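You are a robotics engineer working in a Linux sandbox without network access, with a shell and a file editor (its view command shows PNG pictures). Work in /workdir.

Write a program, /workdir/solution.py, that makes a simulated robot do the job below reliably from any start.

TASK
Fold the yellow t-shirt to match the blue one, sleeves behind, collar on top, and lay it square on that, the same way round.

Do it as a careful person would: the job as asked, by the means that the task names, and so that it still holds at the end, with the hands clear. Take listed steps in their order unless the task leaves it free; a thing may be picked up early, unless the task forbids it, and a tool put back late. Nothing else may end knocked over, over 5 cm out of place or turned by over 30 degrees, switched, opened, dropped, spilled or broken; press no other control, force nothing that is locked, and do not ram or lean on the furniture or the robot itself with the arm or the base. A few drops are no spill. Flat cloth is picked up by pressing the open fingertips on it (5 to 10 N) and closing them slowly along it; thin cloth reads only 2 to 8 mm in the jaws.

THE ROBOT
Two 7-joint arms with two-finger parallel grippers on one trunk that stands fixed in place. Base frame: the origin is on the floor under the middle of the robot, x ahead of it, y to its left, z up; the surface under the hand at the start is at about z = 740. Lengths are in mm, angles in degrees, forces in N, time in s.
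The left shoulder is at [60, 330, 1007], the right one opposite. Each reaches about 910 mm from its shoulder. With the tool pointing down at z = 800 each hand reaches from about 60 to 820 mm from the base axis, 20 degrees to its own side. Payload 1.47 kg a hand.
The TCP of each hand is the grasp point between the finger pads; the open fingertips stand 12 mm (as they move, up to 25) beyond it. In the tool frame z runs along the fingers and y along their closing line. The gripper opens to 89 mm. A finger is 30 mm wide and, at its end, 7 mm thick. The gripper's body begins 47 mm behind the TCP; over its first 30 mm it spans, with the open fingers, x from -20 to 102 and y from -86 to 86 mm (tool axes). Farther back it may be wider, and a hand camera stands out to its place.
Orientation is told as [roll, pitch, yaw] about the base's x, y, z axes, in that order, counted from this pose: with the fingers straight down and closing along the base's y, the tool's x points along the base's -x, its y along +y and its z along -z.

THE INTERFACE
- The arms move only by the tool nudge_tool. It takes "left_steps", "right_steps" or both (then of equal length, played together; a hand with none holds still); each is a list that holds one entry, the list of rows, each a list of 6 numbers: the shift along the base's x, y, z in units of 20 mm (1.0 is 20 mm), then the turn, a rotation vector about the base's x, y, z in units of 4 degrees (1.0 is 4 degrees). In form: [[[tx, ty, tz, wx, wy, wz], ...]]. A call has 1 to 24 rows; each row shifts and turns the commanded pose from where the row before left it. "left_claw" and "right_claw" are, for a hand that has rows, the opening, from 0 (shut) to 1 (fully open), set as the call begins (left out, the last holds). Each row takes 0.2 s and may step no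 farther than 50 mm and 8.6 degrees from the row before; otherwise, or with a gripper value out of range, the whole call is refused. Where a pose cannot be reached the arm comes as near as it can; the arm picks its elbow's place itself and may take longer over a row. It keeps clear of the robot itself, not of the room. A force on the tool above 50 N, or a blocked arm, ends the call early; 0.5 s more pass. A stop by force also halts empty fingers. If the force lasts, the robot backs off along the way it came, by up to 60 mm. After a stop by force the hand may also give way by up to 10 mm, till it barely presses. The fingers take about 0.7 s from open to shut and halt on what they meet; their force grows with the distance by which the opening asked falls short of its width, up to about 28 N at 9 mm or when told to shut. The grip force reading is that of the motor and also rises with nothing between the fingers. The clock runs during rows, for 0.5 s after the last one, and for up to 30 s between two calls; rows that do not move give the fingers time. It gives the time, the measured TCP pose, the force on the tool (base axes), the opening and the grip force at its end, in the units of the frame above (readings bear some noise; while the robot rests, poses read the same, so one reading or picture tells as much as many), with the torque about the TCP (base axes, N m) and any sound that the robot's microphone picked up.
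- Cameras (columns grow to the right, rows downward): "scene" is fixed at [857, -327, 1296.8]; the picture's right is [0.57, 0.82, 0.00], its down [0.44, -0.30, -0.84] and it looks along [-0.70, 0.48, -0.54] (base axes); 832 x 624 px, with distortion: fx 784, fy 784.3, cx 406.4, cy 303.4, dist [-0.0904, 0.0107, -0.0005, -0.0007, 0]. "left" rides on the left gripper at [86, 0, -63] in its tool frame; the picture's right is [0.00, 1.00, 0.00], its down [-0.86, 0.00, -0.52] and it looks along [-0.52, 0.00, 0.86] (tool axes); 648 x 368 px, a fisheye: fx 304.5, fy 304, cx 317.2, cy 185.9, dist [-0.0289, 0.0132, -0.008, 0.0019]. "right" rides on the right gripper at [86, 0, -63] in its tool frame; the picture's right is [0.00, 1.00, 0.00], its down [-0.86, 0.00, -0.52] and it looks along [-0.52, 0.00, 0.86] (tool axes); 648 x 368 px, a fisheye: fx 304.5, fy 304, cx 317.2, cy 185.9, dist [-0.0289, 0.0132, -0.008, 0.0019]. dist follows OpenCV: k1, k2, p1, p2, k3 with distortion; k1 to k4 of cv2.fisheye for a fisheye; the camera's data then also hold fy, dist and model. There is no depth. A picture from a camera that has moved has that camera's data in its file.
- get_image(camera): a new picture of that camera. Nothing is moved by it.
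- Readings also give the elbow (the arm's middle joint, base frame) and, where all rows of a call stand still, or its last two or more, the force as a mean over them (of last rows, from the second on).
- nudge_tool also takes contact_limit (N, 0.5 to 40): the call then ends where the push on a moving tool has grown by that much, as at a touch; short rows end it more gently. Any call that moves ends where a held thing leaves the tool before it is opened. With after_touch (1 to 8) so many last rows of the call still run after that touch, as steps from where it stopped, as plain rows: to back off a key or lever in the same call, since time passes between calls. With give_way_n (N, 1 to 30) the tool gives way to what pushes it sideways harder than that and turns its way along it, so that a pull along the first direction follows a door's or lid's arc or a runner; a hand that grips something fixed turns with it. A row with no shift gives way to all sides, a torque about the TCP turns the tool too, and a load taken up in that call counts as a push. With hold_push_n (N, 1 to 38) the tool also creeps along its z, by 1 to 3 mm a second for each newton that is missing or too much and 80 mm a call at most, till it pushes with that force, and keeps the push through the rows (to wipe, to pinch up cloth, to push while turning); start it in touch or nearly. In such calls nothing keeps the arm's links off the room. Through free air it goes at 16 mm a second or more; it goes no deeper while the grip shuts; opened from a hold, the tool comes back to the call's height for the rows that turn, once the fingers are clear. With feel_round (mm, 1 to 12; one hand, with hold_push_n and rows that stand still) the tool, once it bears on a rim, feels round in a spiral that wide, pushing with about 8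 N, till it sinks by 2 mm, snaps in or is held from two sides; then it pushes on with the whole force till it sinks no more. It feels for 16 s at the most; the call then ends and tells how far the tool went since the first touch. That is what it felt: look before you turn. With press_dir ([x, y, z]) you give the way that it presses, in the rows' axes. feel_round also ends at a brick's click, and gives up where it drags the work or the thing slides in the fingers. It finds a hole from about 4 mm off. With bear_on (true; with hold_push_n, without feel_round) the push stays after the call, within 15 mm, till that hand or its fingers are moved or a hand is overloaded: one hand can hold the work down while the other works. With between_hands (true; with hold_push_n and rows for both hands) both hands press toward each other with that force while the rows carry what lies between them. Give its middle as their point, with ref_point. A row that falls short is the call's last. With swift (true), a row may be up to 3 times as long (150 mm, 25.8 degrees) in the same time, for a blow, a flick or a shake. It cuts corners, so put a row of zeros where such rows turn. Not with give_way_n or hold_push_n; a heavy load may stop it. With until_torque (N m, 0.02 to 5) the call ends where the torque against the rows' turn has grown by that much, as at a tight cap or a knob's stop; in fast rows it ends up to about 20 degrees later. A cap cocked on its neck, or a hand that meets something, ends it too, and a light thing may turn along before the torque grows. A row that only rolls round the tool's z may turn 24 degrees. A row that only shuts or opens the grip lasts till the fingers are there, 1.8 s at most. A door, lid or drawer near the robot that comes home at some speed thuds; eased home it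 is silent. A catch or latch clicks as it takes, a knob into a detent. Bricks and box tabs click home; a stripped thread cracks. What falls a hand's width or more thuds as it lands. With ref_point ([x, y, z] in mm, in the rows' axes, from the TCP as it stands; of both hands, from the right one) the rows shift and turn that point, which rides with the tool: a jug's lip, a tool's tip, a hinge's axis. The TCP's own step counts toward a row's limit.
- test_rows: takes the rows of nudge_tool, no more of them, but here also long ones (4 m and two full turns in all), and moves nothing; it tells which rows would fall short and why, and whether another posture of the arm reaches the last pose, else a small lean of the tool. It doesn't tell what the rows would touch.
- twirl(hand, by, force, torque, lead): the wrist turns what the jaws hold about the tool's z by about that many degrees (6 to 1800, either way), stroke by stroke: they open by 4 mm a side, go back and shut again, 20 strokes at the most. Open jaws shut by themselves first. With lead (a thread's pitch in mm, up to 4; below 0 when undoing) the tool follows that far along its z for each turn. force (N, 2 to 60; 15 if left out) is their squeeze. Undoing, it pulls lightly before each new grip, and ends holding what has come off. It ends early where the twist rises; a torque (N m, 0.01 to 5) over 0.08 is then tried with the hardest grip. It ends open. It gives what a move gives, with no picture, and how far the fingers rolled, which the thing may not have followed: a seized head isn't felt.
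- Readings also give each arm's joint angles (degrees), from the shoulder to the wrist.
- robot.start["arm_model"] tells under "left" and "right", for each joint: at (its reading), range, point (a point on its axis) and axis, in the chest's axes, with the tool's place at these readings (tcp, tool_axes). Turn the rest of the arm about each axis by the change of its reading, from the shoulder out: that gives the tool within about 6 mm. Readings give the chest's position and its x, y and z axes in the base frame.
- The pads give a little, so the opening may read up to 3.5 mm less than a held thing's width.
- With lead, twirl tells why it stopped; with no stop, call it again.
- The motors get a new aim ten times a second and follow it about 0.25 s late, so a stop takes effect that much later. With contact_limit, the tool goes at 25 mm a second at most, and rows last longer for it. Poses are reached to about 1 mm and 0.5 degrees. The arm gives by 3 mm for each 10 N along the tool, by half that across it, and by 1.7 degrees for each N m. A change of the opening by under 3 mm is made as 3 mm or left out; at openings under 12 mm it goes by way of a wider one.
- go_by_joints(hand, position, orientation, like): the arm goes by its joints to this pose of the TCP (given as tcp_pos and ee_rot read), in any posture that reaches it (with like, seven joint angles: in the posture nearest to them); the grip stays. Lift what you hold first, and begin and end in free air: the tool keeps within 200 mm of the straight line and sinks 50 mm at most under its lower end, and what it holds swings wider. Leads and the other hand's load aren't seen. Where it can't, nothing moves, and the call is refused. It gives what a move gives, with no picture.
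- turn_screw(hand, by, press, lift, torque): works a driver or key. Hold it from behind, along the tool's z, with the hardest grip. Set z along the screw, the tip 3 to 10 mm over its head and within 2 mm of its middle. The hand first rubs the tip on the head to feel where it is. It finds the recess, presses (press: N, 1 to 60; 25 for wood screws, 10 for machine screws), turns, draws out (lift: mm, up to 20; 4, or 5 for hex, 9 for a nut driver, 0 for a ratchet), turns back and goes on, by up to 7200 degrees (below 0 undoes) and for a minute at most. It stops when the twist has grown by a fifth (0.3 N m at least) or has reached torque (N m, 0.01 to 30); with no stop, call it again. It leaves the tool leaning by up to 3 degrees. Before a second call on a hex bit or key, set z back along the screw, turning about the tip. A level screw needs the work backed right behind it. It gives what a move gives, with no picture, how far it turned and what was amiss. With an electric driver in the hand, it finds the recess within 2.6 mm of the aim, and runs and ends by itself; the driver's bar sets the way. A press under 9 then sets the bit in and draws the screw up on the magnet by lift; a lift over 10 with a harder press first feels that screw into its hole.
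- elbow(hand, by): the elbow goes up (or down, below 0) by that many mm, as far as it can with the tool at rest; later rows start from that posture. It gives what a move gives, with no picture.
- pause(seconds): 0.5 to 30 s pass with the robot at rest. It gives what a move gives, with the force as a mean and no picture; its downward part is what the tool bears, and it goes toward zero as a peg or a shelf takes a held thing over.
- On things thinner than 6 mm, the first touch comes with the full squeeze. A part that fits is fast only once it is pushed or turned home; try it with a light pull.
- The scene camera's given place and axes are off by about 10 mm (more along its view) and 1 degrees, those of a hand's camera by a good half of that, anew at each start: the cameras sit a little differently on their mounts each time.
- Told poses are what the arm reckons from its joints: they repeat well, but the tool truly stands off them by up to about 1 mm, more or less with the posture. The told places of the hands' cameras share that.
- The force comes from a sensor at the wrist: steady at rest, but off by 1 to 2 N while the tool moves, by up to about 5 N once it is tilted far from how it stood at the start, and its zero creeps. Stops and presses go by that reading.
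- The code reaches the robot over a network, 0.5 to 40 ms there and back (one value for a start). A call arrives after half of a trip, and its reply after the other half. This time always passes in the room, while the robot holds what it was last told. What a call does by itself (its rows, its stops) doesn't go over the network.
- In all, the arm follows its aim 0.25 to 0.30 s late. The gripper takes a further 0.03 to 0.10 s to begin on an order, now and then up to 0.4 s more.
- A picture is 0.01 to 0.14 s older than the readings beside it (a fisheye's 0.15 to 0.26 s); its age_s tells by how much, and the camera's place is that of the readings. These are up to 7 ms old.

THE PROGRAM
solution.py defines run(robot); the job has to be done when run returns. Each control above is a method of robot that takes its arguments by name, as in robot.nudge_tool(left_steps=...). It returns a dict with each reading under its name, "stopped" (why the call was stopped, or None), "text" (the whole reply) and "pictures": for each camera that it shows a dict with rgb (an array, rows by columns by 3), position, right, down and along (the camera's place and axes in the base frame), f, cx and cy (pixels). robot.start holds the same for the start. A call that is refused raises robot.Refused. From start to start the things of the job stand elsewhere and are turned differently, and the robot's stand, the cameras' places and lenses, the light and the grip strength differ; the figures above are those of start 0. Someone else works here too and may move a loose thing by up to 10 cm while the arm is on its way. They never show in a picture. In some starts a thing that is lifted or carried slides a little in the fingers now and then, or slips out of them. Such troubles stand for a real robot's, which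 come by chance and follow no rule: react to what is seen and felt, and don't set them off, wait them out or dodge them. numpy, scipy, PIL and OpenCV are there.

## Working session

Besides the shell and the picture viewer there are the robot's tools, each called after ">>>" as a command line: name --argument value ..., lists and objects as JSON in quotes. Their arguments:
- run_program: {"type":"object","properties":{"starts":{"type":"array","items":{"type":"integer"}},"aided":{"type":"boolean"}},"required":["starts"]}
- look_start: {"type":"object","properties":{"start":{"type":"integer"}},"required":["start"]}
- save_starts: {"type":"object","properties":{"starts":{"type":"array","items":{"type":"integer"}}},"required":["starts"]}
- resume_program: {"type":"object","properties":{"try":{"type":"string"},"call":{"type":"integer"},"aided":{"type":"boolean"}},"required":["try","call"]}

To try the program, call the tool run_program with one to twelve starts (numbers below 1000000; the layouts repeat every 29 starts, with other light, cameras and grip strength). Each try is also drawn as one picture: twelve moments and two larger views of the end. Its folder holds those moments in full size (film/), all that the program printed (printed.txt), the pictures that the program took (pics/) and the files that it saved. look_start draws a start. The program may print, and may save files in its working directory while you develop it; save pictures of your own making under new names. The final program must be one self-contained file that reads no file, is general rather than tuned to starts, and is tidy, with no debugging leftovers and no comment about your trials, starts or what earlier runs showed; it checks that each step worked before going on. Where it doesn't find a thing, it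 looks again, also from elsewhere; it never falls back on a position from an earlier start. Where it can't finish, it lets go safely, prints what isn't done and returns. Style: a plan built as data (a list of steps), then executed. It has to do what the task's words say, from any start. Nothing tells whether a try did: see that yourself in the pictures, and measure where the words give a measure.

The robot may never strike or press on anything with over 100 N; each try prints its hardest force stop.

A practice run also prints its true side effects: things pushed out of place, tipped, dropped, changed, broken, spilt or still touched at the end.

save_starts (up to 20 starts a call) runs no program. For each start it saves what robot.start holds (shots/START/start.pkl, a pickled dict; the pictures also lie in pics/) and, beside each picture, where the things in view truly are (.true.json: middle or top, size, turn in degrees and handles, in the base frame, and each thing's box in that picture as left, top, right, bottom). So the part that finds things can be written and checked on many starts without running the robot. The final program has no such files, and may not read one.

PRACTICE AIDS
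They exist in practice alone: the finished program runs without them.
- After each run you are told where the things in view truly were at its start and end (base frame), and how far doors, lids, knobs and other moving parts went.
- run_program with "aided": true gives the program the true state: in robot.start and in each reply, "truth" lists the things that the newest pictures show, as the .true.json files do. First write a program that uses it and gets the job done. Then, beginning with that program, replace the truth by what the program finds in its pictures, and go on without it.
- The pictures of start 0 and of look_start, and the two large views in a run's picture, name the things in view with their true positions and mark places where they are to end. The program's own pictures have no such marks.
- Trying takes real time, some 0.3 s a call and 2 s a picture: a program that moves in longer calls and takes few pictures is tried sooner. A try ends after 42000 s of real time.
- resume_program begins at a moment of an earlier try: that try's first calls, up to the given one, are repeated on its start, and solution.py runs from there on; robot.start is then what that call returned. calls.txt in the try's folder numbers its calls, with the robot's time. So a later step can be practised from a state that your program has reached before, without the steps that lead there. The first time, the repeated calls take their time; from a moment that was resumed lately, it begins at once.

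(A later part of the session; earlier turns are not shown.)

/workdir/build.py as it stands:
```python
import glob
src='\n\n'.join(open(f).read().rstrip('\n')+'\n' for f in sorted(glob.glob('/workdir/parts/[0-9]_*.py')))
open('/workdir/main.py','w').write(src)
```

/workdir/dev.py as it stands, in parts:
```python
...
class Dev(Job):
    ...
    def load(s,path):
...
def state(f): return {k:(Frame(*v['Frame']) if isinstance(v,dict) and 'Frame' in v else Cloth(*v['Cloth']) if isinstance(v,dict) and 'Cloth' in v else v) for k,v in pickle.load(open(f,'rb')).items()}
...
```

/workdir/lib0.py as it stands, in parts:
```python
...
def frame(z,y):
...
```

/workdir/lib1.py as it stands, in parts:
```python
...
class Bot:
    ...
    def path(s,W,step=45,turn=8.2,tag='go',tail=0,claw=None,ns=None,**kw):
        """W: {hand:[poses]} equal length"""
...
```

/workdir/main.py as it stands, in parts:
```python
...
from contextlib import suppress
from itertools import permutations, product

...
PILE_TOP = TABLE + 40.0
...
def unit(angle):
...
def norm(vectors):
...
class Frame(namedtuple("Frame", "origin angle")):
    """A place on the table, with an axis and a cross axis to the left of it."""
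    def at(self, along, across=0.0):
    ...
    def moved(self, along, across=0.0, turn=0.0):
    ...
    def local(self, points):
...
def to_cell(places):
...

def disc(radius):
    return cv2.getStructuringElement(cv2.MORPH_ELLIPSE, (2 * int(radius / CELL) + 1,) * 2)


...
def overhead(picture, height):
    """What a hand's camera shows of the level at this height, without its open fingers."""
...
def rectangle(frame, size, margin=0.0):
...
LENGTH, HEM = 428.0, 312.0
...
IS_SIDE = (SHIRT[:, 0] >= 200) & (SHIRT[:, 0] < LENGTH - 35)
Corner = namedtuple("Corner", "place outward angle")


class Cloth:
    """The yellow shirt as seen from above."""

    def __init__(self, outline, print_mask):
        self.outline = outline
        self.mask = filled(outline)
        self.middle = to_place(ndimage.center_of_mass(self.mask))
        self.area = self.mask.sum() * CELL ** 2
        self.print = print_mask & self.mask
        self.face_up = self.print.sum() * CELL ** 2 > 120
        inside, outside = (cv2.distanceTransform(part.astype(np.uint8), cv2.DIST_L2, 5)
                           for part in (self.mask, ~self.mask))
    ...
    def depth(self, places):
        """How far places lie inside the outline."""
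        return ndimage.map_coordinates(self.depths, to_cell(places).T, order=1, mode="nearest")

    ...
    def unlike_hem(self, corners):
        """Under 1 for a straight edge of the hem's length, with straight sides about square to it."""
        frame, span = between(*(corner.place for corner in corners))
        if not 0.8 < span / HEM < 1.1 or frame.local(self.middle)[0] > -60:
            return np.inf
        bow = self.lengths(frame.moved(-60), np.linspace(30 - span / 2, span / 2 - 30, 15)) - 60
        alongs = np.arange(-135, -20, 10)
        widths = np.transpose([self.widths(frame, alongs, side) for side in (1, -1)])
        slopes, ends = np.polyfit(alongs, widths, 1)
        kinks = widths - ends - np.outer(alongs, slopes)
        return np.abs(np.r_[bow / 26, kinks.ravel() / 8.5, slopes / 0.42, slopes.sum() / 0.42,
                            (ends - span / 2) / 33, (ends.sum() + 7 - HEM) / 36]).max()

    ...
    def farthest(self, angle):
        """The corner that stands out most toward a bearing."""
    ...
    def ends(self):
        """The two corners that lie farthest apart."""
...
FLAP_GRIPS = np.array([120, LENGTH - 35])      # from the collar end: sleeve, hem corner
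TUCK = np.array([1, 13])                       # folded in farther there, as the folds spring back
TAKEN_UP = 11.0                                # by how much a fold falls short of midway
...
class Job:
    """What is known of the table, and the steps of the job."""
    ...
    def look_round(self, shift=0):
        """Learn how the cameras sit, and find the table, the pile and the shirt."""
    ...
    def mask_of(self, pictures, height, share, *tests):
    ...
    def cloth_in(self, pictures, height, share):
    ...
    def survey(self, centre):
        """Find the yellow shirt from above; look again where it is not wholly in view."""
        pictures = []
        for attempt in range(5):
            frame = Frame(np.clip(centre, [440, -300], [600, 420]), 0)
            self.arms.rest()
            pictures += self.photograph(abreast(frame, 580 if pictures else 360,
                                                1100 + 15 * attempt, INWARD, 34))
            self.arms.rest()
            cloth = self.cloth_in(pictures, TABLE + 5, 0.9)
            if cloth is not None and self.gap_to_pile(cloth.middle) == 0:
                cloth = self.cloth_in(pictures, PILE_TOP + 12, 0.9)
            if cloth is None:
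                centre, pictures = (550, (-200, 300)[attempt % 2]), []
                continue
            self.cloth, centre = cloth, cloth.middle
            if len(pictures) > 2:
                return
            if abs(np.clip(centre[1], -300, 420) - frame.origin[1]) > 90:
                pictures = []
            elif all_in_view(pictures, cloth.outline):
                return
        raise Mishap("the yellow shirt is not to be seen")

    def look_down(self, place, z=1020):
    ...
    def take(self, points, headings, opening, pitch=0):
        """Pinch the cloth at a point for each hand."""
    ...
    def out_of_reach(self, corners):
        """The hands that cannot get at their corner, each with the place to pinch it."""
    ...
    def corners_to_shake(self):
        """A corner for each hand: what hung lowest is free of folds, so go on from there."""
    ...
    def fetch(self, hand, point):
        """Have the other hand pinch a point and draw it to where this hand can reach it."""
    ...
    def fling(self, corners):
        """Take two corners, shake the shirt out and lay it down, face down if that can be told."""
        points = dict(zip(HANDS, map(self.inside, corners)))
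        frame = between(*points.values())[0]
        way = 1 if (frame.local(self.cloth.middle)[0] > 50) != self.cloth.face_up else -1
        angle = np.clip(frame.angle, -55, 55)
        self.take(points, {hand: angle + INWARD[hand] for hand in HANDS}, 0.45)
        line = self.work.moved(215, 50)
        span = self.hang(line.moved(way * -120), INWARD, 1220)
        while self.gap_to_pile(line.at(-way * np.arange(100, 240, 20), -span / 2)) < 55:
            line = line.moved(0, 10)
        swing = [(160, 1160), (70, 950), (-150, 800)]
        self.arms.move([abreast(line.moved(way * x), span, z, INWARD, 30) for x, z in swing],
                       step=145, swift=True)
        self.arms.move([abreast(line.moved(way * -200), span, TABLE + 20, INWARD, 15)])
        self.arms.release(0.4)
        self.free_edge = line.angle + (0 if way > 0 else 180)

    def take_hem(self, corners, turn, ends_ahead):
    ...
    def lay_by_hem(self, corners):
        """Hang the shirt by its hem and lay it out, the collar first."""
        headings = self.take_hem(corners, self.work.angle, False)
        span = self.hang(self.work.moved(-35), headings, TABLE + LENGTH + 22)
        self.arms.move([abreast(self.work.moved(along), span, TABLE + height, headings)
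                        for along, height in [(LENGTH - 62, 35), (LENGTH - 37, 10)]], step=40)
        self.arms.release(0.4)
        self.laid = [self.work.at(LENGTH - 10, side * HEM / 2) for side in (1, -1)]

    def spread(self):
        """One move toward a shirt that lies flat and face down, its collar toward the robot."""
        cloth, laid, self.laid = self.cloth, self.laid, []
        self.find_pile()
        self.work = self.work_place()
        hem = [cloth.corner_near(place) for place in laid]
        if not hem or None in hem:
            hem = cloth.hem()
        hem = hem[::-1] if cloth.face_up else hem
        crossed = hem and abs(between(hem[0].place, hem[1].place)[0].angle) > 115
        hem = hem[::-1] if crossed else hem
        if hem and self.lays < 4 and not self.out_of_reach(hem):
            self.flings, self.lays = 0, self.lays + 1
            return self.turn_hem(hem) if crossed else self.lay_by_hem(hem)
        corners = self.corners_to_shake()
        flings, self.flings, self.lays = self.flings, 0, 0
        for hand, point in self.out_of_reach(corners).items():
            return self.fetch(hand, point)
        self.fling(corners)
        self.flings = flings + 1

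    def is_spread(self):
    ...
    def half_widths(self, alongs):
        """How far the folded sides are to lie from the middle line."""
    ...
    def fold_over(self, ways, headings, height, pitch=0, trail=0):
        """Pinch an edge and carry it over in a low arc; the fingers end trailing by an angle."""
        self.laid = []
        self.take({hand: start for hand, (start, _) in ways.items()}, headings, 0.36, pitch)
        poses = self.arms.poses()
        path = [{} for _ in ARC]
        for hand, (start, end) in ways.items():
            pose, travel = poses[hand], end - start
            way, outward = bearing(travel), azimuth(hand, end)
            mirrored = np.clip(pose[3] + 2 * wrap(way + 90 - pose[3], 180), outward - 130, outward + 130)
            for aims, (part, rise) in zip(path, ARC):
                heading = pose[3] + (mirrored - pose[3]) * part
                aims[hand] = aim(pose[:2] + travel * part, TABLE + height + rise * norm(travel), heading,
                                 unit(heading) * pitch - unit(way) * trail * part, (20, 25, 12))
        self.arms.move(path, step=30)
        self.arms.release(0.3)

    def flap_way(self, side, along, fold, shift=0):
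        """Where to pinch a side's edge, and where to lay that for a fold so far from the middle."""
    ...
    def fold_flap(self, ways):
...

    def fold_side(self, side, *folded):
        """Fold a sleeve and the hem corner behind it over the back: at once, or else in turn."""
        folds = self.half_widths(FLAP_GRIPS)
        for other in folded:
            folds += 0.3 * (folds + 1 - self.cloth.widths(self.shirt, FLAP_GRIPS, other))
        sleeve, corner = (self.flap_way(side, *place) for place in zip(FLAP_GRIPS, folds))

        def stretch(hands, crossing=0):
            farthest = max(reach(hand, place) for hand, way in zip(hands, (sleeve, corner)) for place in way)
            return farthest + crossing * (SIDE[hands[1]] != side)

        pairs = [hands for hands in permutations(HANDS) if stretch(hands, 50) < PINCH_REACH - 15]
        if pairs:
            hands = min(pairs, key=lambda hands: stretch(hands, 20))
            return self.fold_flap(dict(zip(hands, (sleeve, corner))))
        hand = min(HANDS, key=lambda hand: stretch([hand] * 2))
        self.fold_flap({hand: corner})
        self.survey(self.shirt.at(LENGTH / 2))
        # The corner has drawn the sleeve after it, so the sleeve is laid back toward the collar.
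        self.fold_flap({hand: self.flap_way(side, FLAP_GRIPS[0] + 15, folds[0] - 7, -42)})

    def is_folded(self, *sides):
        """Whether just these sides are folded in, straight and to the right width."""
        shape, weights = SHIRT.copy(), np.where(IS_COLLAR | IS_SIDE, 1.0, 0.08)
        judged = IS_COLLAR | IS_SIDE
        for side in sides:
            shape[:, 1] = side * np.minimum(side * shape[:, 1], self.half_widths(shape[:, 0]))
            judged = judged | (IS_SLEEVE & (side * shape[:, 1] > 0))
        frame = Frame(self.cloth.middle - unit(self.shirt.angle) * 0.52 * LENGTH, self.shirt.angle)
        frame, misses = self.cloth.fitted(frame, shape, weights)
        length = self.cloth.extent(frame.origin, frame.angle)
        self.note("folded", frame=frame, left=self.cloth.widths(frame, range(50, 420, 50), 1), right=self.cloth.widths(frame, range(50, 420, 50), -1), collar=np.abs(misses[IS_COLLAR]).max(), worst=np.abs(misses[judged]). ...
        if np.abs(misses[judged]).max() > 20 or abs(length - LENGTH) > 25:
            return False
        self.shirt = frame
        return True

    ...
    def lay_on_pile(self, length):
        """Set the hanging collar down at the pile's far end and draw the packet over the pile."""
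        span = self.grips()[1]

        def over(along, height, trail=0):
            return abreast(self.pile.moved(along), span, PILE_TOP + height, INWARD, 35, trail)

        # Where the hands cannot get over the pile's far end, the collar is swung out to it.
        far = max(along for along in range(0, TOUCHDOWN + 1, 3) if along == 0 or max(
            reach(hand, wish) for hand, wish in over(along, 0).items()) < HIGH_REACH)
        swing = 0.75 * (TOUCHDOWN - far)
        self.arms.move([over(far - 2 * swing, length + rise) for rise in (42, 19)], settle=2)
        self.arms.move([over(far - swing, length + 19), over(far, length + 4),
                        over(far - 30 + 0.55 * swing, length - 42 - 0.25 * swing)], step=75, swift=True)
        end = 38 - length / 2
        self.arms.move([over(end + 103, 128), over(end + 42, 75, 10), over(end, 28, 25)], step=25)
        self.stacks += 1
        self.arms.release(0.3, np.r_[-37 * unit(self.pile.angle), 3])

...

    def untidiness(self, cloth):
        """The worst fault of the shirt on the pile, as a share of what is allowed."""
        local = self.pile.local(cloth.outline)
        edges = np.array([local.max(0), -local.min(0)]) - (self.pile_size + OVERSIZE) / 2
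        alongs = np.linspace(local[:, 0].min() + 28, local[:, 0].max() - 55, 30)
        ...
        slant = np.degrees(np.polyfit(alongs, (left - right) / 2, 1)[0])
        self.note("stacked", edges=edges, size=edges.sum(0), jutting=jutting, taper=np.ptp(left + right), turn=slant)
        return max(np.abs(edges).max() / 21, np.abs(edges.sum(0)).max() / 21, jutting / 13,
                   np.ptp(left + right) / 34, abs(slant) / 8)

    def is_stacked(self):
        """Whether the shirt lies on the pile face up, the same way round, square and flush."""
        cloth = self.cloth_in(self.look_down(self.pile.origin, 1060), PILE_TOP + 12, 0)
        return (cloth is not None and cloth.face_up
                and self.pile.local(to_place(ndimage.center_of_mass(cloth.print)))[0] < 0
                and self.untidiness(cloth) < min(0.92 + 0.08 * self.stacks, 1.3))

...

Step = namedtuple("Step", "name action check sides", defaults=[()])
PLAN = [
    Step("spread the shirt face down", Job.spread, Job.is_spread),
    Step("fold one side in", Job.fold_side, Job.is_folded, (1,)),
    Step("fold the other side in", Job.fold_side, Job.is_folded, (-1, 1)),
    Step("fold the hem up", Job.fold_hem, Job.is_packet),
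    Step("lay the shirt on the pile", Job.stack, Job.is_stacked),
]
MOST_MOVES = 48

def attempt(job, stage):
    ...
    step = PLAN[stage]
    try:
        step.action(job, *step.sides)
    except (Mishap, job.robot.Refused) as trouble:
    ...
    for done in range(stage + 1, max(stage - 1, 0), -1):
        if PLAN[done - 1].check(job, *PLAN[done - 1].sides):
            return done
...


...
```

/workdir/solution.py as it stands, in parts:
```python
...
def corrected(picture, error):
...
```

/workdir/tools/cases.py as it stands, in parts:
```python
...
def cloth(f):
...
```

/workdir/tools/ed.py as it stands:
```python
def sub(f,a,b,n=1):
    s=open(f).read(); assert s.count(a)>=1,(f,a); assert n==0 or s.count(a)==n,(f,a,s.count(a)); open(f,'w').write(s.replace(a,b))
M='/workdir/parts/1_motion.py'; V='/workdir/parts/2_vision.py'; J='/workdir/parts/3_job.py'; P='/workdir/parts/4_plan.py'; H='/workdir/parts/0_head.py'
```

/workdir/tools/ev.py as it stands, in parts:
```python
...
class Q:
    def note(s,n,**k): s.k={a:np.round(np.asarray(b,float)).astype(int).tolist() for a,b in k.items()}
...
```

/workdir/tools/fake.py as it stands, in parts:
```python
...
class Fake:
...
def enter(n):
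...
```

View /tmp/f.png

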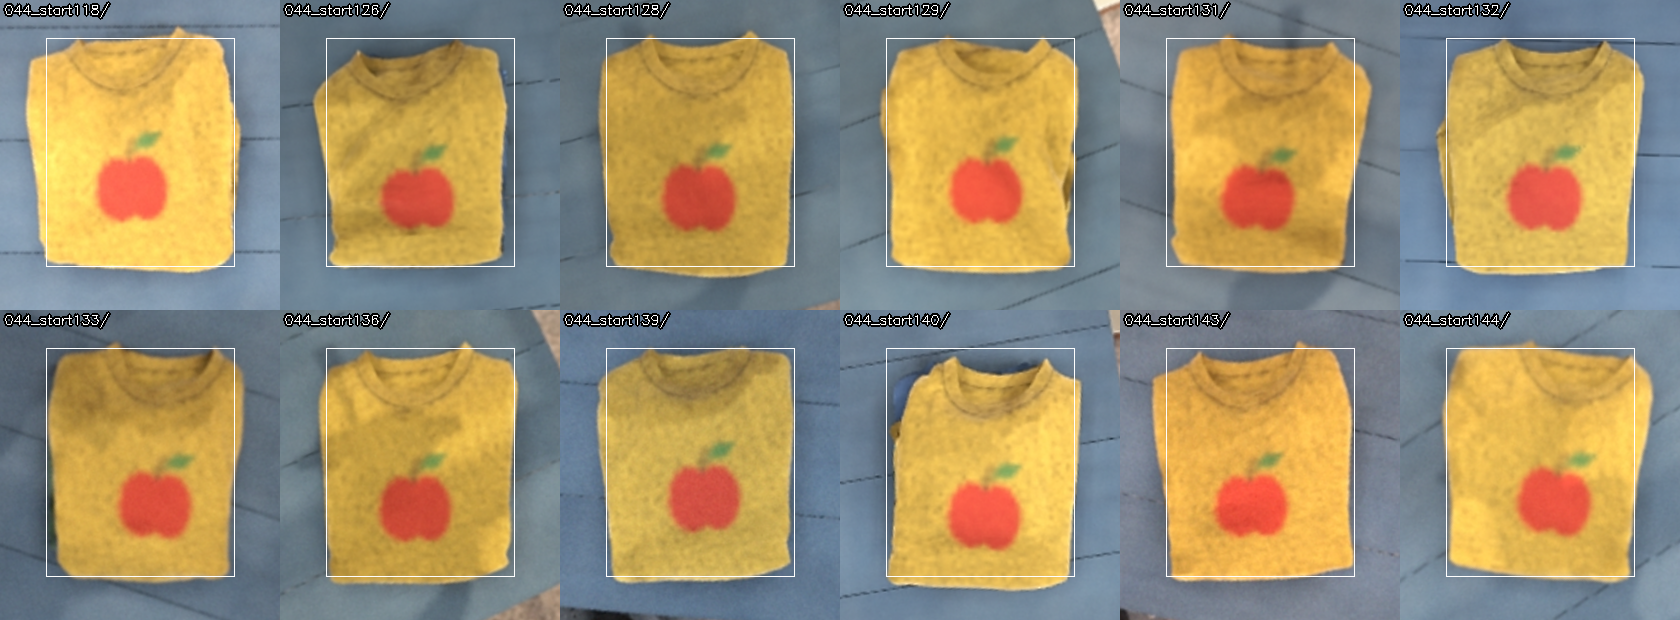

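```bash
cd /workdir && cat > /tmp/col.py <<'E'
import sys,glob,re,ast; sys.path[:0]=['/workdir','/workdir/tools']
from cases import *
def collar_place(rgb, frame, R=56, B=47):
    grey = np.log(rgb[..., 1] + 4)
    seams = cv2.GaussianBlur(np.minimum(cv2.morphologyEx(grey, cv2.MORPH_BLACKHAT, disc(4.5)),.15), (0, 0), 1.5)
    arc = unit(np.arange(115, 246, 5)).T*[B,R]
    sc=lambda s: ndimage.map_coordinates(seams, to_cell(frame.at(*(arc+s).T)).T, order=1).mean()
    s=max(product(range(-24,25,2),range(-50,51,2)),key=sc)
    return s,sc(s)
E={}
for D in sorted(glob.glob('runs/04[45]_*/')+glob.glob('runs/02[56]_*/')):
    if not glob.glob(D+'*.state'): continue
    S=state(max(glob.glob(D+'*.state'),key=lambda f:int(f.split('_')[-1][:-6]))); L=open(D+'log.txt').read().splitlines(); P=S['pile']; T=None
    for i,l in enumerate(L):
        if 'TRUE' in l and 'yellow' in l: T=ast.literal_eval(l.split('TRUE ')[1])
        if 'NOTE stacked' in l:
            c=cloth(D+L[i-1].split()[0]+'.pkl')
            loc=P.local(c.outline); mid=(loc[:,1].max()+loc[:,1].min())/2; F=P.moved(loc[:,0].max(),mid)
            t=None if T is None or 'neck' not in T else round(F.local(np.array(T['neck'][:2]))[1])
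            out=[]
            for RB in[(56,47),(52,52),(56,56),(60,60)]:
                s,v=collar_place(c.im.astype('f4'),F,*RB); out+=[s,round(v*1000)]
                if t is not None: E.setdefault(RB,[]).append(s[1]-t)
            print(D[5:],t,*out)
for k,v in E.items(): print(k,np.mean(v),np.std(v))
E
python3 /tmp/col.py
```

```text
025_start61/ 7 (-6, 0) 64 (-4, 0) 62 (0, 0) 62 (6, 0) 63
025_start63/ -16 (-4, -14) 71 (-2, -14) 74 (2, -14) 73 (8, -14) 70
025_start76/ -13 (-10, -10) 61 (-6, -10) 70 (-2, -10) 68 (4, -10) 65
025_start82/ -9 (-6, -10) 66 (-2, -8) 61 (2, -10) 66 (6, -10) 65
026_start105/ -12 (-6, -4) 65 (-4, -4) 71 (2, -4) 70 (6, -4) 64
026_start111/ -6 (24, 30) 43 (12, -8) 50 (18, -8) 44 (24, -8) 40
026_start89/ -17 (6, -14) 56 (8, -14) 52 (14, -14) 53 (18, -16) 54
026_start91/ -8 (14, -2) 51 (18, 0) 55 (22, -2) 52 (24, -2) 42
026_start95/ -20 (10, -20) 59 (12, -20) 58 (16, -20) 57 (22, -20) 58
044_start118/ 6 (-8, 12) 52 (-6, 12) 61 (-2, 12) 59 (4, 12) 53
044_start126/ 5 (-8, 10) 62 (-4, 10) 63 (0, 10) 63 (6, 10) 62
044_start128/ -4 (-14, -2) 66 (-10, -2) 62 (-6, -2) 66 (-2, -2) 65
044_start129/ -17 (14, -26) 62 (4, -12) 60 (10, -12) 59 (14, -12) 58
044_start131/ -8 (-12, -6) 62 (-8, -4) 61 (-4, -6) 62 (0, -6) 60
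044_start132/ -12 (-6, -12) 73 (-4, -12) 68 (2, -12) 71 (6, -12) 71
044_start133/ -19 (-10, -20) 55 (24, -24) 55 (-2, -20) 52 (2, -20) 56
044_start136/ 4 (-10, 8) 51 (-10, 8) 53 (-4, 8) 54 (2, 8) 51
044_start139/ 2 (2, 4) 58 (4, 4) 56 (8, 4) 57 (14, 4) 57
044_start140/ -14 (18, -6) 61 (22, -10) 58 (24, -8) 56 (14, 4) 50
044_start143/ 1 (-12, 10) 64 (-10, 10) 65 (-6, 10) 65 (0, 10) 64
044_start144/ -31 (-10, -32) 48 (-6, -32) 47 (-2, -32) 48 (4, -32) 47
045_start145/ None (6, -18) 61 (8, -20) 69 (12, -18) 64 (18, -18) 59
045_start146/ None (-8, -2) 65 (-6, -2) 67 (-2, -2) 66 (4, -2) 64
045_start148/ None (-10, 8) 62 (-10, 8) 69 (-4, 8) 68 (2, 8) 61
045_start149/ None (-6, -4) 62 (16, -4) 72 (20, -4) 63 (6, -4) 61
045_start150/ None (4, 0) 71 (6, 0) 69 (10, 0) 69 (16, 0) 70
045_start151/ None (-12, 4) 72 (-8, 4) 72 (-4, 4) 77 (2, 4) 76
045_start151/ None (4, -16) 59 (10, -22) 51 (12, -16) 53 (16, -14) 56
045_start152/ None (-4, -2) 67 (0, -4) 73 (4, -4) 70 (10, -4) 64
045_start153/ None (-2, 2) 73 (0, 2) 66 (6, 2) 71 (10, 2) 73
045_start154/ None (-2, 4) 76 (10, -10) 72 (6, 4) 72 (10, 4) 74
045_start156/ None (0, 4) 74 (4, 4) 74 (8, 4) 76 (12, 4) 72
045_start163/ None (-2, -6) 72 (24, -8) 64 (6, -4) 61 (10, -6) 68
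045_start164/ None (-4, 0) 55 (-2, 0) 53 (2, 0) 55 (8, 0) 55
(56, 47) 3.6666666666666665 8.459051693633013
(52, 52) 2.4285714285714284 3.9589732744431485
(56, 56) 2.4285714285714284 3.6848651661244003
(60, 60) 2.9047619047619047 4.936788641026451
```

```bash
cd /workdir && cat > /tmp/e1.py <<'E'
import sys; sys.path.insert(0,'/workdir/tools')
from ed import *
sub(J,"TUCK = np.array([1, 13])                       #","TUCK = np.array([4.5, 12])                     #")
sub(J,'''    def fold_side(self, side, *folded):
        """Fold a sleeve and the hem corner behind it over the back: at once, or else in turn."""
        folds = self.half_widths(FLAP_GRIPS)
        for other in folded:
            folds += 0.3 * (folds + 1 - self.cloth.widths(self.shirt, FLAP_GRIPS, other))
''','''    def sleeve_place(self, side):
        """How far from the collar end a sleeve stands out."""
        alongs = np.arange(40, 260, 5)
        widths = self.cloth.widths(self.shirt, alongs, side)
        return np.average(alongs, weights=np.maximum(widths - widths.max() + 25, 0))

    def fold_side(self, side):
        """Fold a sleeve and the hem corner behind it over the back: at once, or else in turn."""
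        folds = self.half_widths(FLAP_GRIPS)
''')
sub(J,'''        self.fold_flap({hand: corner})
        self.survey(self.shirt.at(LENGTH / 2))
        # The corner has drawn the sleeve after it, so the sleeve is laid back toward the collar.
        self.fold_flap({hand: self.flap_way(side, FLAP_GRIPS[0] + 15, folds[0] - 7, -42)})
''','''        before = self.sleeve_place(side)
        self.fold_flap({hand: corner})
        self.survey(self.shirt.at(LENGTH / 2))
        # The corner has drawn the sleeve after it, so the sleeve is laid back toward the collar.
        drawn = np.clip(self.sleeve_place(side) - before + 10, 10, 50)
        self.note("drawn", before=before, drawn=drawn)
        self.fold_flap({hand: self.flap_way(side, 105 + drawn, folds[0] - 5, -drawn)})
''')
sub(J,"for rise in (42, 19)], settle=2)","for rise in (42, 19)], settle=9)")
sub(J,'''        cloth = self.cloth
        corners = cloth.ends()
        if self.flings % 6:
            lowest = cloth.farthest(self.free_edge)
            side = np.sign(Frame(cloth.middle, self.free_edge).local(lowest.place)[1])
            other = cloth.farthest(self.free_edge + side * (-55 if self.flings % 2 else 115))
            if norm(lowest.place - other.place) > 150:
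                corners = lowest, other
        return sorted(corners, key=lambda corner: -corner.place @ unit(80))
''','''        cloth, pairs = self.cloth, []
        if self.flings % 6:
            lowest = cloth.farthest(self.free_edge)
            side = np.sign(Frame(cloth.middle, self.free_edge).local(lowest.place)[1])
            others = [cloth.farthest(self.free_edge + side * turn)
                      for turn in [-55] * (self.flings % 2) + [115, -115]]
            pairs = [(lowest, other) for other in others if norm(lowest.place - other.place) > 150]
        pairs = [sorted(two, key=lambda corner: -corner.place @ unit(80))
                 for two in pairs + [cloth.ends()]]
        return min(pairs, key=lambda two: len(self.out_of_reach(two)))
''')
sub(J,'''        self.free_edge = line.angle + (0 if way > 0 else 180)
''','''        self.free_edge, self.flings = line.angle + (0 if way > 0 else 180), self.flings + 1
''')
sub(J,'''        self.laid = [self.work.at(LENGTH - 10, side * HEM / 2) for side in (1, -1)]
''','''        self.laid = [self.work.at(LENGTH - 10, side * HEM / 2) for side in (1, -1)]
        self.free_edge, self.flings = self.work.angle + 180, 1
''')
sub(J,'''            self.flings, self.lays = 0, self.lays + 1
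''','''            self.lays += 1
''')
sub(J,'''        corners = self.corners_to_shake()
        flings, self.flings, self.lays = self.flings, 0, 0
        for hand, point in self.out_of_reach(corners).items():
            return self.fetch(hand, point)
        self.fling(corners)
        self.flings = flings + 1
''','''        corners, self.lays = self.corners_to_shake(), 0
        for hand, point in self.out_of_reach(corners).items():
            return self.fetch(hand, point)
        return self.fling(corners)
''')
sub(J,'''        self.laid = []
        self.take({hand: start''','''        self.laid, self.flings, self.lays = [], 0, 0
        self.take({hand: start''')
sub(V,'''        if not 0.8 < span / HEM < 1.1 or frame.local(self.middle)[0] > -60:
''','''        crumpled = self.area < 0.6 * HEM * LENGTH
        if crumpled or not 0.8 < span / HEM < 1.1 or frame.local(self.middle)[0] > -60:
''')
sub(V,'''Corner = namedtuple("Corner", "place outward angle")
''','''Corner = namedtuple("Corner", "place outward angle")
NECK_SEAM = 55 * unit(np.arange(115, 246, 5)).T


def collar_offset(view, frame):
    """How far the seam round the neck lies beside a frame at the shirt's collar end."""
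    seams = cv2.morphologyEx(np.log(view.rgb[..., 1] + 4), cv2.MORPH_BLACKHAT, disc(4.5))
    seams = cv2.GaussianBlur(np.minimum(seams, 0.15), (0, 0), 1.5)

    def match(shift):
        return values_at(seams, frame.at(*(NECK_SEAM + shift).T)).mean()

    return max(product(range(-24, 25, 2), range(-50, 51, 2)), key=match)[1]
''')
sub(V,'''def disc(radius):''','''def values_at(image, places):
    return ndimage.map_coordinates(image, to_cell(places).T, order=1, mode="nearest")


def disc(radius):''')
sub(V,'''return ndimage.map_coordinates(self.depths, to_cell(places).T, order=1, mode="nearest")''','return values_at(self.depths, places)')
sub(J,'''    def untidiness(self, cloth):''','''    def untidiness(self, cloth, picture):''')
sub(J,'''        self.note("stacked", edges=edges, size=edges.sum(0), jutting=jutting, taper=np.ptp(left + right), turn=slant)
        return max(np.abs(edges).max() / 21, np.abs(edges.sum(0)).max() / 21, jutting / 13,
                   np.ptp(left + right) / 34, abs(slant) / 8)
''','''        top = self.pile.moved(local[:, 0].max(), (edges[0, 1] - edges[1, 1]) / 2)
        collar = collar_offset(overhead(picture, PILE_TOP + 12), top)
        blue = self.mask_of([picture], PILE_TOP - 6, 0, is_blue) & (cloth.depths > -60)
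        bare = -cloth.depths[ndimage.binary_opening(blue, disc(12))].min(initial=0)
        self.note("stacked", edges=edges, size=edges.sum(0), jutting=jutting, taper=np.ptp(left + right), turn=slant, collar=collar, bare=bare)
        return max(np.abs(edges).max() / 21, np.abs(edges.sum(0)).max() / 21, jutting / 13,
                   np.ptp(left + right) / 34, abs(slant) / 8, abs(collar) / 23, bare / 30)
''')
sub(J,'''        cloth = self.cloth_in(self.look_down(self.pile.origin, 1060), PILE_TOP + 12, 0)
''','''        pictures = self.look_down(self.pile.origin, 1060)
        cloth = self.cloth_in(pictures, PILE_TOP + 12, 0)
''')
sub(J,"self.untidiness(cloth) <","self.untidiness(cloth, *pictures) <")
sub(P,'''Step = namedtuple("Step", "name action check sides", defaults=[()])''','''Step = namedtuple("Step", "name action check")''')
sub(P,'''    Step("fold one side in", Job.fold_side, Job.is_folded, (1,)),
    Step("fold the other side in", Job.fold_side, Job.is_folded, (-1, 1)),
''','''    Step("fold one side in", partial(Job.fold_side, side=1), partial(Job.is_folded, sides=[1])),
    Step("fold the other side in", partial(Job.fold_side, side=-1),
         partial(Job.is_folded, sides=[1, -1])),
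''')
sub(P,"step.action(job, *step.sides)","step.action(job)")
sub(P,"PLAN[done - 1].check(job, *PLAN[done - 1].sides)","PLAN[done - 1].check(job)")
sub(P,"MOST_MOVES = 48","MOST_MOVES = 72")
sub(J,"def is_folded(self, *sides):","def is_folded(self, sides):")
sub(H,"from itertools","from functools import partial\nfrom itertools")
E
python3 /tmp/e1.py && python3 build.py && cat tools/t1.py && cat tools/replay.py && ls runs/045_start145/pics | tail -4
```

```text
import sys; sys.path[:0]=['/workdir','/workdir/tools']
from fake import *; from dev import *
for n in map(int,sys.argv[1:]):
    enter(n); r=Fake(n); j=Dev(r); t=time.time()
    j.look_round(); print(n,'table',round(j.near),'pile',np.round(j.pile.origin),round(j.pile.angle),'work',j.work,round(time.time()-t))
    j.spread(); j.is_spread()
    r.cloth=j.work.moved(440,0,180).at(*SHIRT.T); j.survey(j.work.at(200)); assert not j.is_spread(); j.spread()
    r.cloth=Frame(np.mean(j.laid,0)+[0,415],-90).at(*(SHIRT*[1,min(1,(norm(j.laid[0]-j.laid[1])+20)/HEM)]).T); j.survey(j.work.at(200)); j.spread(); assert j.lays==2
    S=SHIRT.copy(); r.cloth=j.work.at(*S.T); j.survey(j.work.at(200)); assert j.is_spread()
    j.fold_side(1); S[:,1]=np.minimum(S[:,1],j.half_widths(S[:,0])); r.cloth=j.work.at(*S.T); j.survey(j.work.at(200)); assert j.is_folded(1)
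    j.fold_side(-1,1); S[:,1]=np.maximum(S[:,1],-j.half_widths(S[:,0])); r.cloth=j.work.at(*S.T); j.survey(j.work.at(200)); assert j.is_folded(-1,1)
    j.fold_hem(); r.cloth=rectangle(j.work.moved(88),(215,180)); j.survey(j.work.at(200)); assert j.is_packet()
    j.stack(); r.cloth=rectangle(r.pile,(224,184)); r.apple=r.pile.moved(-50); j.survey(j.work.at(200)); print(j.is_stacked())
    print(round(time.time()-t),*[l[:40]+l[l.index('BAD'):] for l in open('log.txt') if 'BAD' in l])
"""replay.py dir : re-run main.py's logic on a final-format run's pictures -> log.txt, seen*.pkl, states"""
import sys,glob; sys.path[:0]=['/workdir','/workdir/tools']
from fake import *; from dev import *
class Replay(Fake):
    def __init__(s,n):
        super().__init__(n%29); s.files=sorted(glob.glob('pics/*t.png'),key=lambda f:int(f[5:].split('_')[0]))[2:]
    def get_image(s,camera):
        if not s.files: raise SystemExit
        f=s.files.pop(0); d={k:(np.array(v) if isinstance(v,list) else v) for k,v in json.load(open(f[:-4]+'.json')).items()}; d['rgb']=cv2.imread(f)[...,::-1].copy()
        R=Rot.from_euler('xyz',s.st[camera+'_ee_rot'],degrees=True).as_matrix()@np.diag([-1.,1,-1]); off=norm(np.array(s.st[camera+'_tcp_pos'])+R@[86,0,-63]-d['position'])
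        if camera not in f or off>45: print('DESYNC',os.getcwd(),f,camera,round(off))
        return {'pictures':{camera:d}}
os.chdir(sys.argv[1]); open('log.txt','w'); j=Dev(Replay(start_no()))
get_bearings(j); j.say('table',j.near,j.arms.wall,j.left,'pile',np.round(j.pile.origin),round(j.pile.angle),j.pile_size,'work',j.work); stage=0; S=''
try:
  for k in range(MOST_MOVES):
    new=attempt(j,stage); j.say('STAGE',stage,'->',new); stage=new; j.save(f's{stage}_{k}'); S+=str(stage)
    if stage==len(PLAN): break
finally: print(sys.argv[1],S)
216_right.json
216_right.png
221_right.json
221_right.png
```

```bash
cd /workdir && sed -i 's/j.is_folded(1)/j.is_folded([1])/; s/j.fold_side(-1,1)/j.fold_side(-1)/; s/j.is_folded(-1,1)/j.is_folded([1,-1])/' tools/t1.py && cat > tools/ev.py <<'E'
"""ev.py dirs : untidiness of the last look-down picture"""
import sys,glob,re,json; sys.path[:0]=['/workdir','/workdir/tools']
from dev import *
class Q(Job):
    def __init__(s): pass
    def note(s,n,**k): s.k=' '.join(f'{a}={np.round(np.asarray(b,float)).astype(int).tolist()}' for a,b in k.items())
for D in sys.argv[1:]:
    D+='/'; S=state(max(glob.glob(D+'*.state'),key=lambda f:int(f.split('_')[-1][:-6]))); q=Q(); q.__dict__.update(S)
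    fs=sorted(glob.glob(D+'pics/*t.png'),key=lambda f:int(f.split('/')[-1].split('_')[0])); f=fs[-2 if 'class Dev' in open(D+'solution.py').read() else -1]
    d={k:(np.array(v) if isinstance(v,list) else v) for k,v in json.load(open(f[:-4]+'.json')).items()}; d['rgb']=cv2.imread(f)[...,::-1].copy(); d['hand']='left' if 'left' in f else 'right'
    p=corrected(d,q.errors[d['hand']]); c=q.cloth_in([p],PILE_TOP+12,0)
    print(D[5:],round(q.untidiness(c,p),2),q.k)
E
python3 tools/ev.py runs/04[45]_* & python3 tools/t1.py 4 & python3 tools/t1.py 18; wait
```

```text
044_start118/ 0.96 edges=[[7, 17], [-1, 3]] size=[6, 20] jutting=9 taper=21 turn=3 collar=12 bare=0
044_start126/ 0.74 edges=[[-4, 11], [-5, -10]] size=[-9, 1] jutting=4 taper=25 turn=4 collar=10 bare=0
044_start128/ 0.56 edges=[[4, 4], [3, -4]] size=[7, 0] jutting=4 taper=19 turn=2 collar=-2 bare=0
044_start129/ 0.62 edges=[[-1, 2], [-1, 0]] size=[-2, 2] jutting=4 taper=21 turn=0 collar=-12 bare=0
044_start131/ 0.82 edges=[[1, -8], [-1, 14]] size=[0, 6] jutting=1 taper=28 turn=-5 collar=-6 bare=0
044_start132/ 0.96 edges=[[-4, 8], [1, 8]] size=[-3, 16] jutting=12 taper=28 turn=-1 collar=-12 bare=0
044_start133/ 0.87 edges=[[2, -3], [-3, 7]] size=[-2, 3] jutting=4 taper=24 turn=-2 collar=-20 bare=0
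044_start136/ 0.59 edges=[[2, 3], [-1, -2]] size=[1, 1] jutting=3 taper=20 turn=1 collar=8 bare=0
044_start139/ 0.53 edges=[[-1, 6], [-1, -3]] size=[-2, 2] jutting=3 taper=18 turn=2 collar=4 bare=0
044_start140/ 0.81 edges=[[-12, -4], [6, 4]] size=[-6, 0] jutting=11 taper=12 turn=-3 collar=-8 bare=0
044_start143/ 0.51 edges=[[3, 11], [-3, -4]] size=[0, 7] jutting=2 taper=16 turn=4 collar=10 bare=0
044_start144/ 1.39 edges=[[3, 0], [-3, 14]] size=[0, 14] jutting=3 taper=28 turn=-3 collar=-32 bare=0
045_start145/ 0.87 edges=[[-5, 4], [1, 4]] size=[-4, 8] jutting=6 taper=17 turn=0 collar=-20 bare=0
045_start146/ 0.76 edges=[[1, 3], [-1, 0]] size=[0, 3] jutting=5 taper=26 turn=-1 collar=-2 bare=0
045_start148/ 0.59 edges=[[3, -4], [2, 4]] size=[5, 0] jutting=6 taper=20 turn=-1 collar=8 bare=0
045_start149/ 17.19 edges=[[-70, 361], [208, -189]] size=[138, 172] jutting=48 taper=58 turn=1 collar=34 bare=0
045_start150/ 0.47 edges=[[0, -3], [-10, 2]] size=[-9, -1] jutting=4 taper=16 turn=-1 collar=0 bare=0
045_start151/ 0.7 edges=[[1, -6], [-15, 6]] size=[-14, 0] jutting=2 taper=16 turn=-3 collar=-16 bare=0
045_start152/ 0.65 edges=[[1, -2], [-9, 11]] size=[-8, 10] jutting=4 taper=22 turn=-3 collar=-4 bare=0
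045_start153/ 0.62 edges=[[0, 7], [-6, -1]] size=[-5, 6] jutting=3 taper=21 turn=3 collar=2 bare=0
045_start154/ 0.88 edges=[[-18, 8], [4, -7]] size=[-14, 1] jutting=2 taper=16 turn=2 collar=4 bare=0
045_start156/ 0.47 edges=[[3, -5], [-10, 3]] size=[-6, -2] jutting=5 taper=15 turn=-1 collar=4 bare=0
045_start163/ 0.8 edges=[[-10, 1], [2, 2]] size=[-8, 3] jutting=1 taper=17 turn=-6 collar=-4 bare=0
045_start164/ 0.74 edges=[[-2, 6], [-5, -5]] size=[-7, 2] jutting=3 taper=25 turn=-1 collar=0 bare=0
18 table 283 pile [ 615. -327.] -26 work Frame(origin=array([323.,   0.]), angle=0) 26
False
40
4 table 349 pile [566.  18.] -28 work Frame(origin=array([359., 420.]), angle=-25) 18
False
40
```

```bash
cd /workdir && cat > /tmp/t3.py <<'E'
import sys; sys.path[:0]=['/workdir','/workdir/tools']
from fake import *; from dev import *
enter(0); r=Fake(0); j=Dev(r); j.look_round(); P=j.pile
for d in(0,20,35,80):
    j.pile=P.moved(0,d); r.cloth=rectangle(j.pile,(224,184)); r.apple=j.pile.moved(-50); j.is_stacked()
print(*[l for l in open('log.txt') if 'stacked e' in l])
E
python3 /tmp/t3.py; python3 tools/mk.py dev 24 redo
```

```text
   NOTE stacked edges=[[-14, -11], [-4, -3]] size=[-18, -14] jutting=1 taper=3 turn=0 collar=6 bare=0
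    NOTE stacked edges=[[-14, -11], [-4, -4]] size=[-18, -15] jutting=1 taper=2 turn=0 collar=-12 bare=0
    NOTE stacked edges=[[-14, -11], [-4, -3]] size=[-18, -14] jutting=1 taper=2 turn=0 collar=-24 bare=31
    NOTE stacked edges=[[-14, -12], [-5, 7]] size=[-19, -4] jutting=12 taper=13 turn=2 collar=46 bare=60
```

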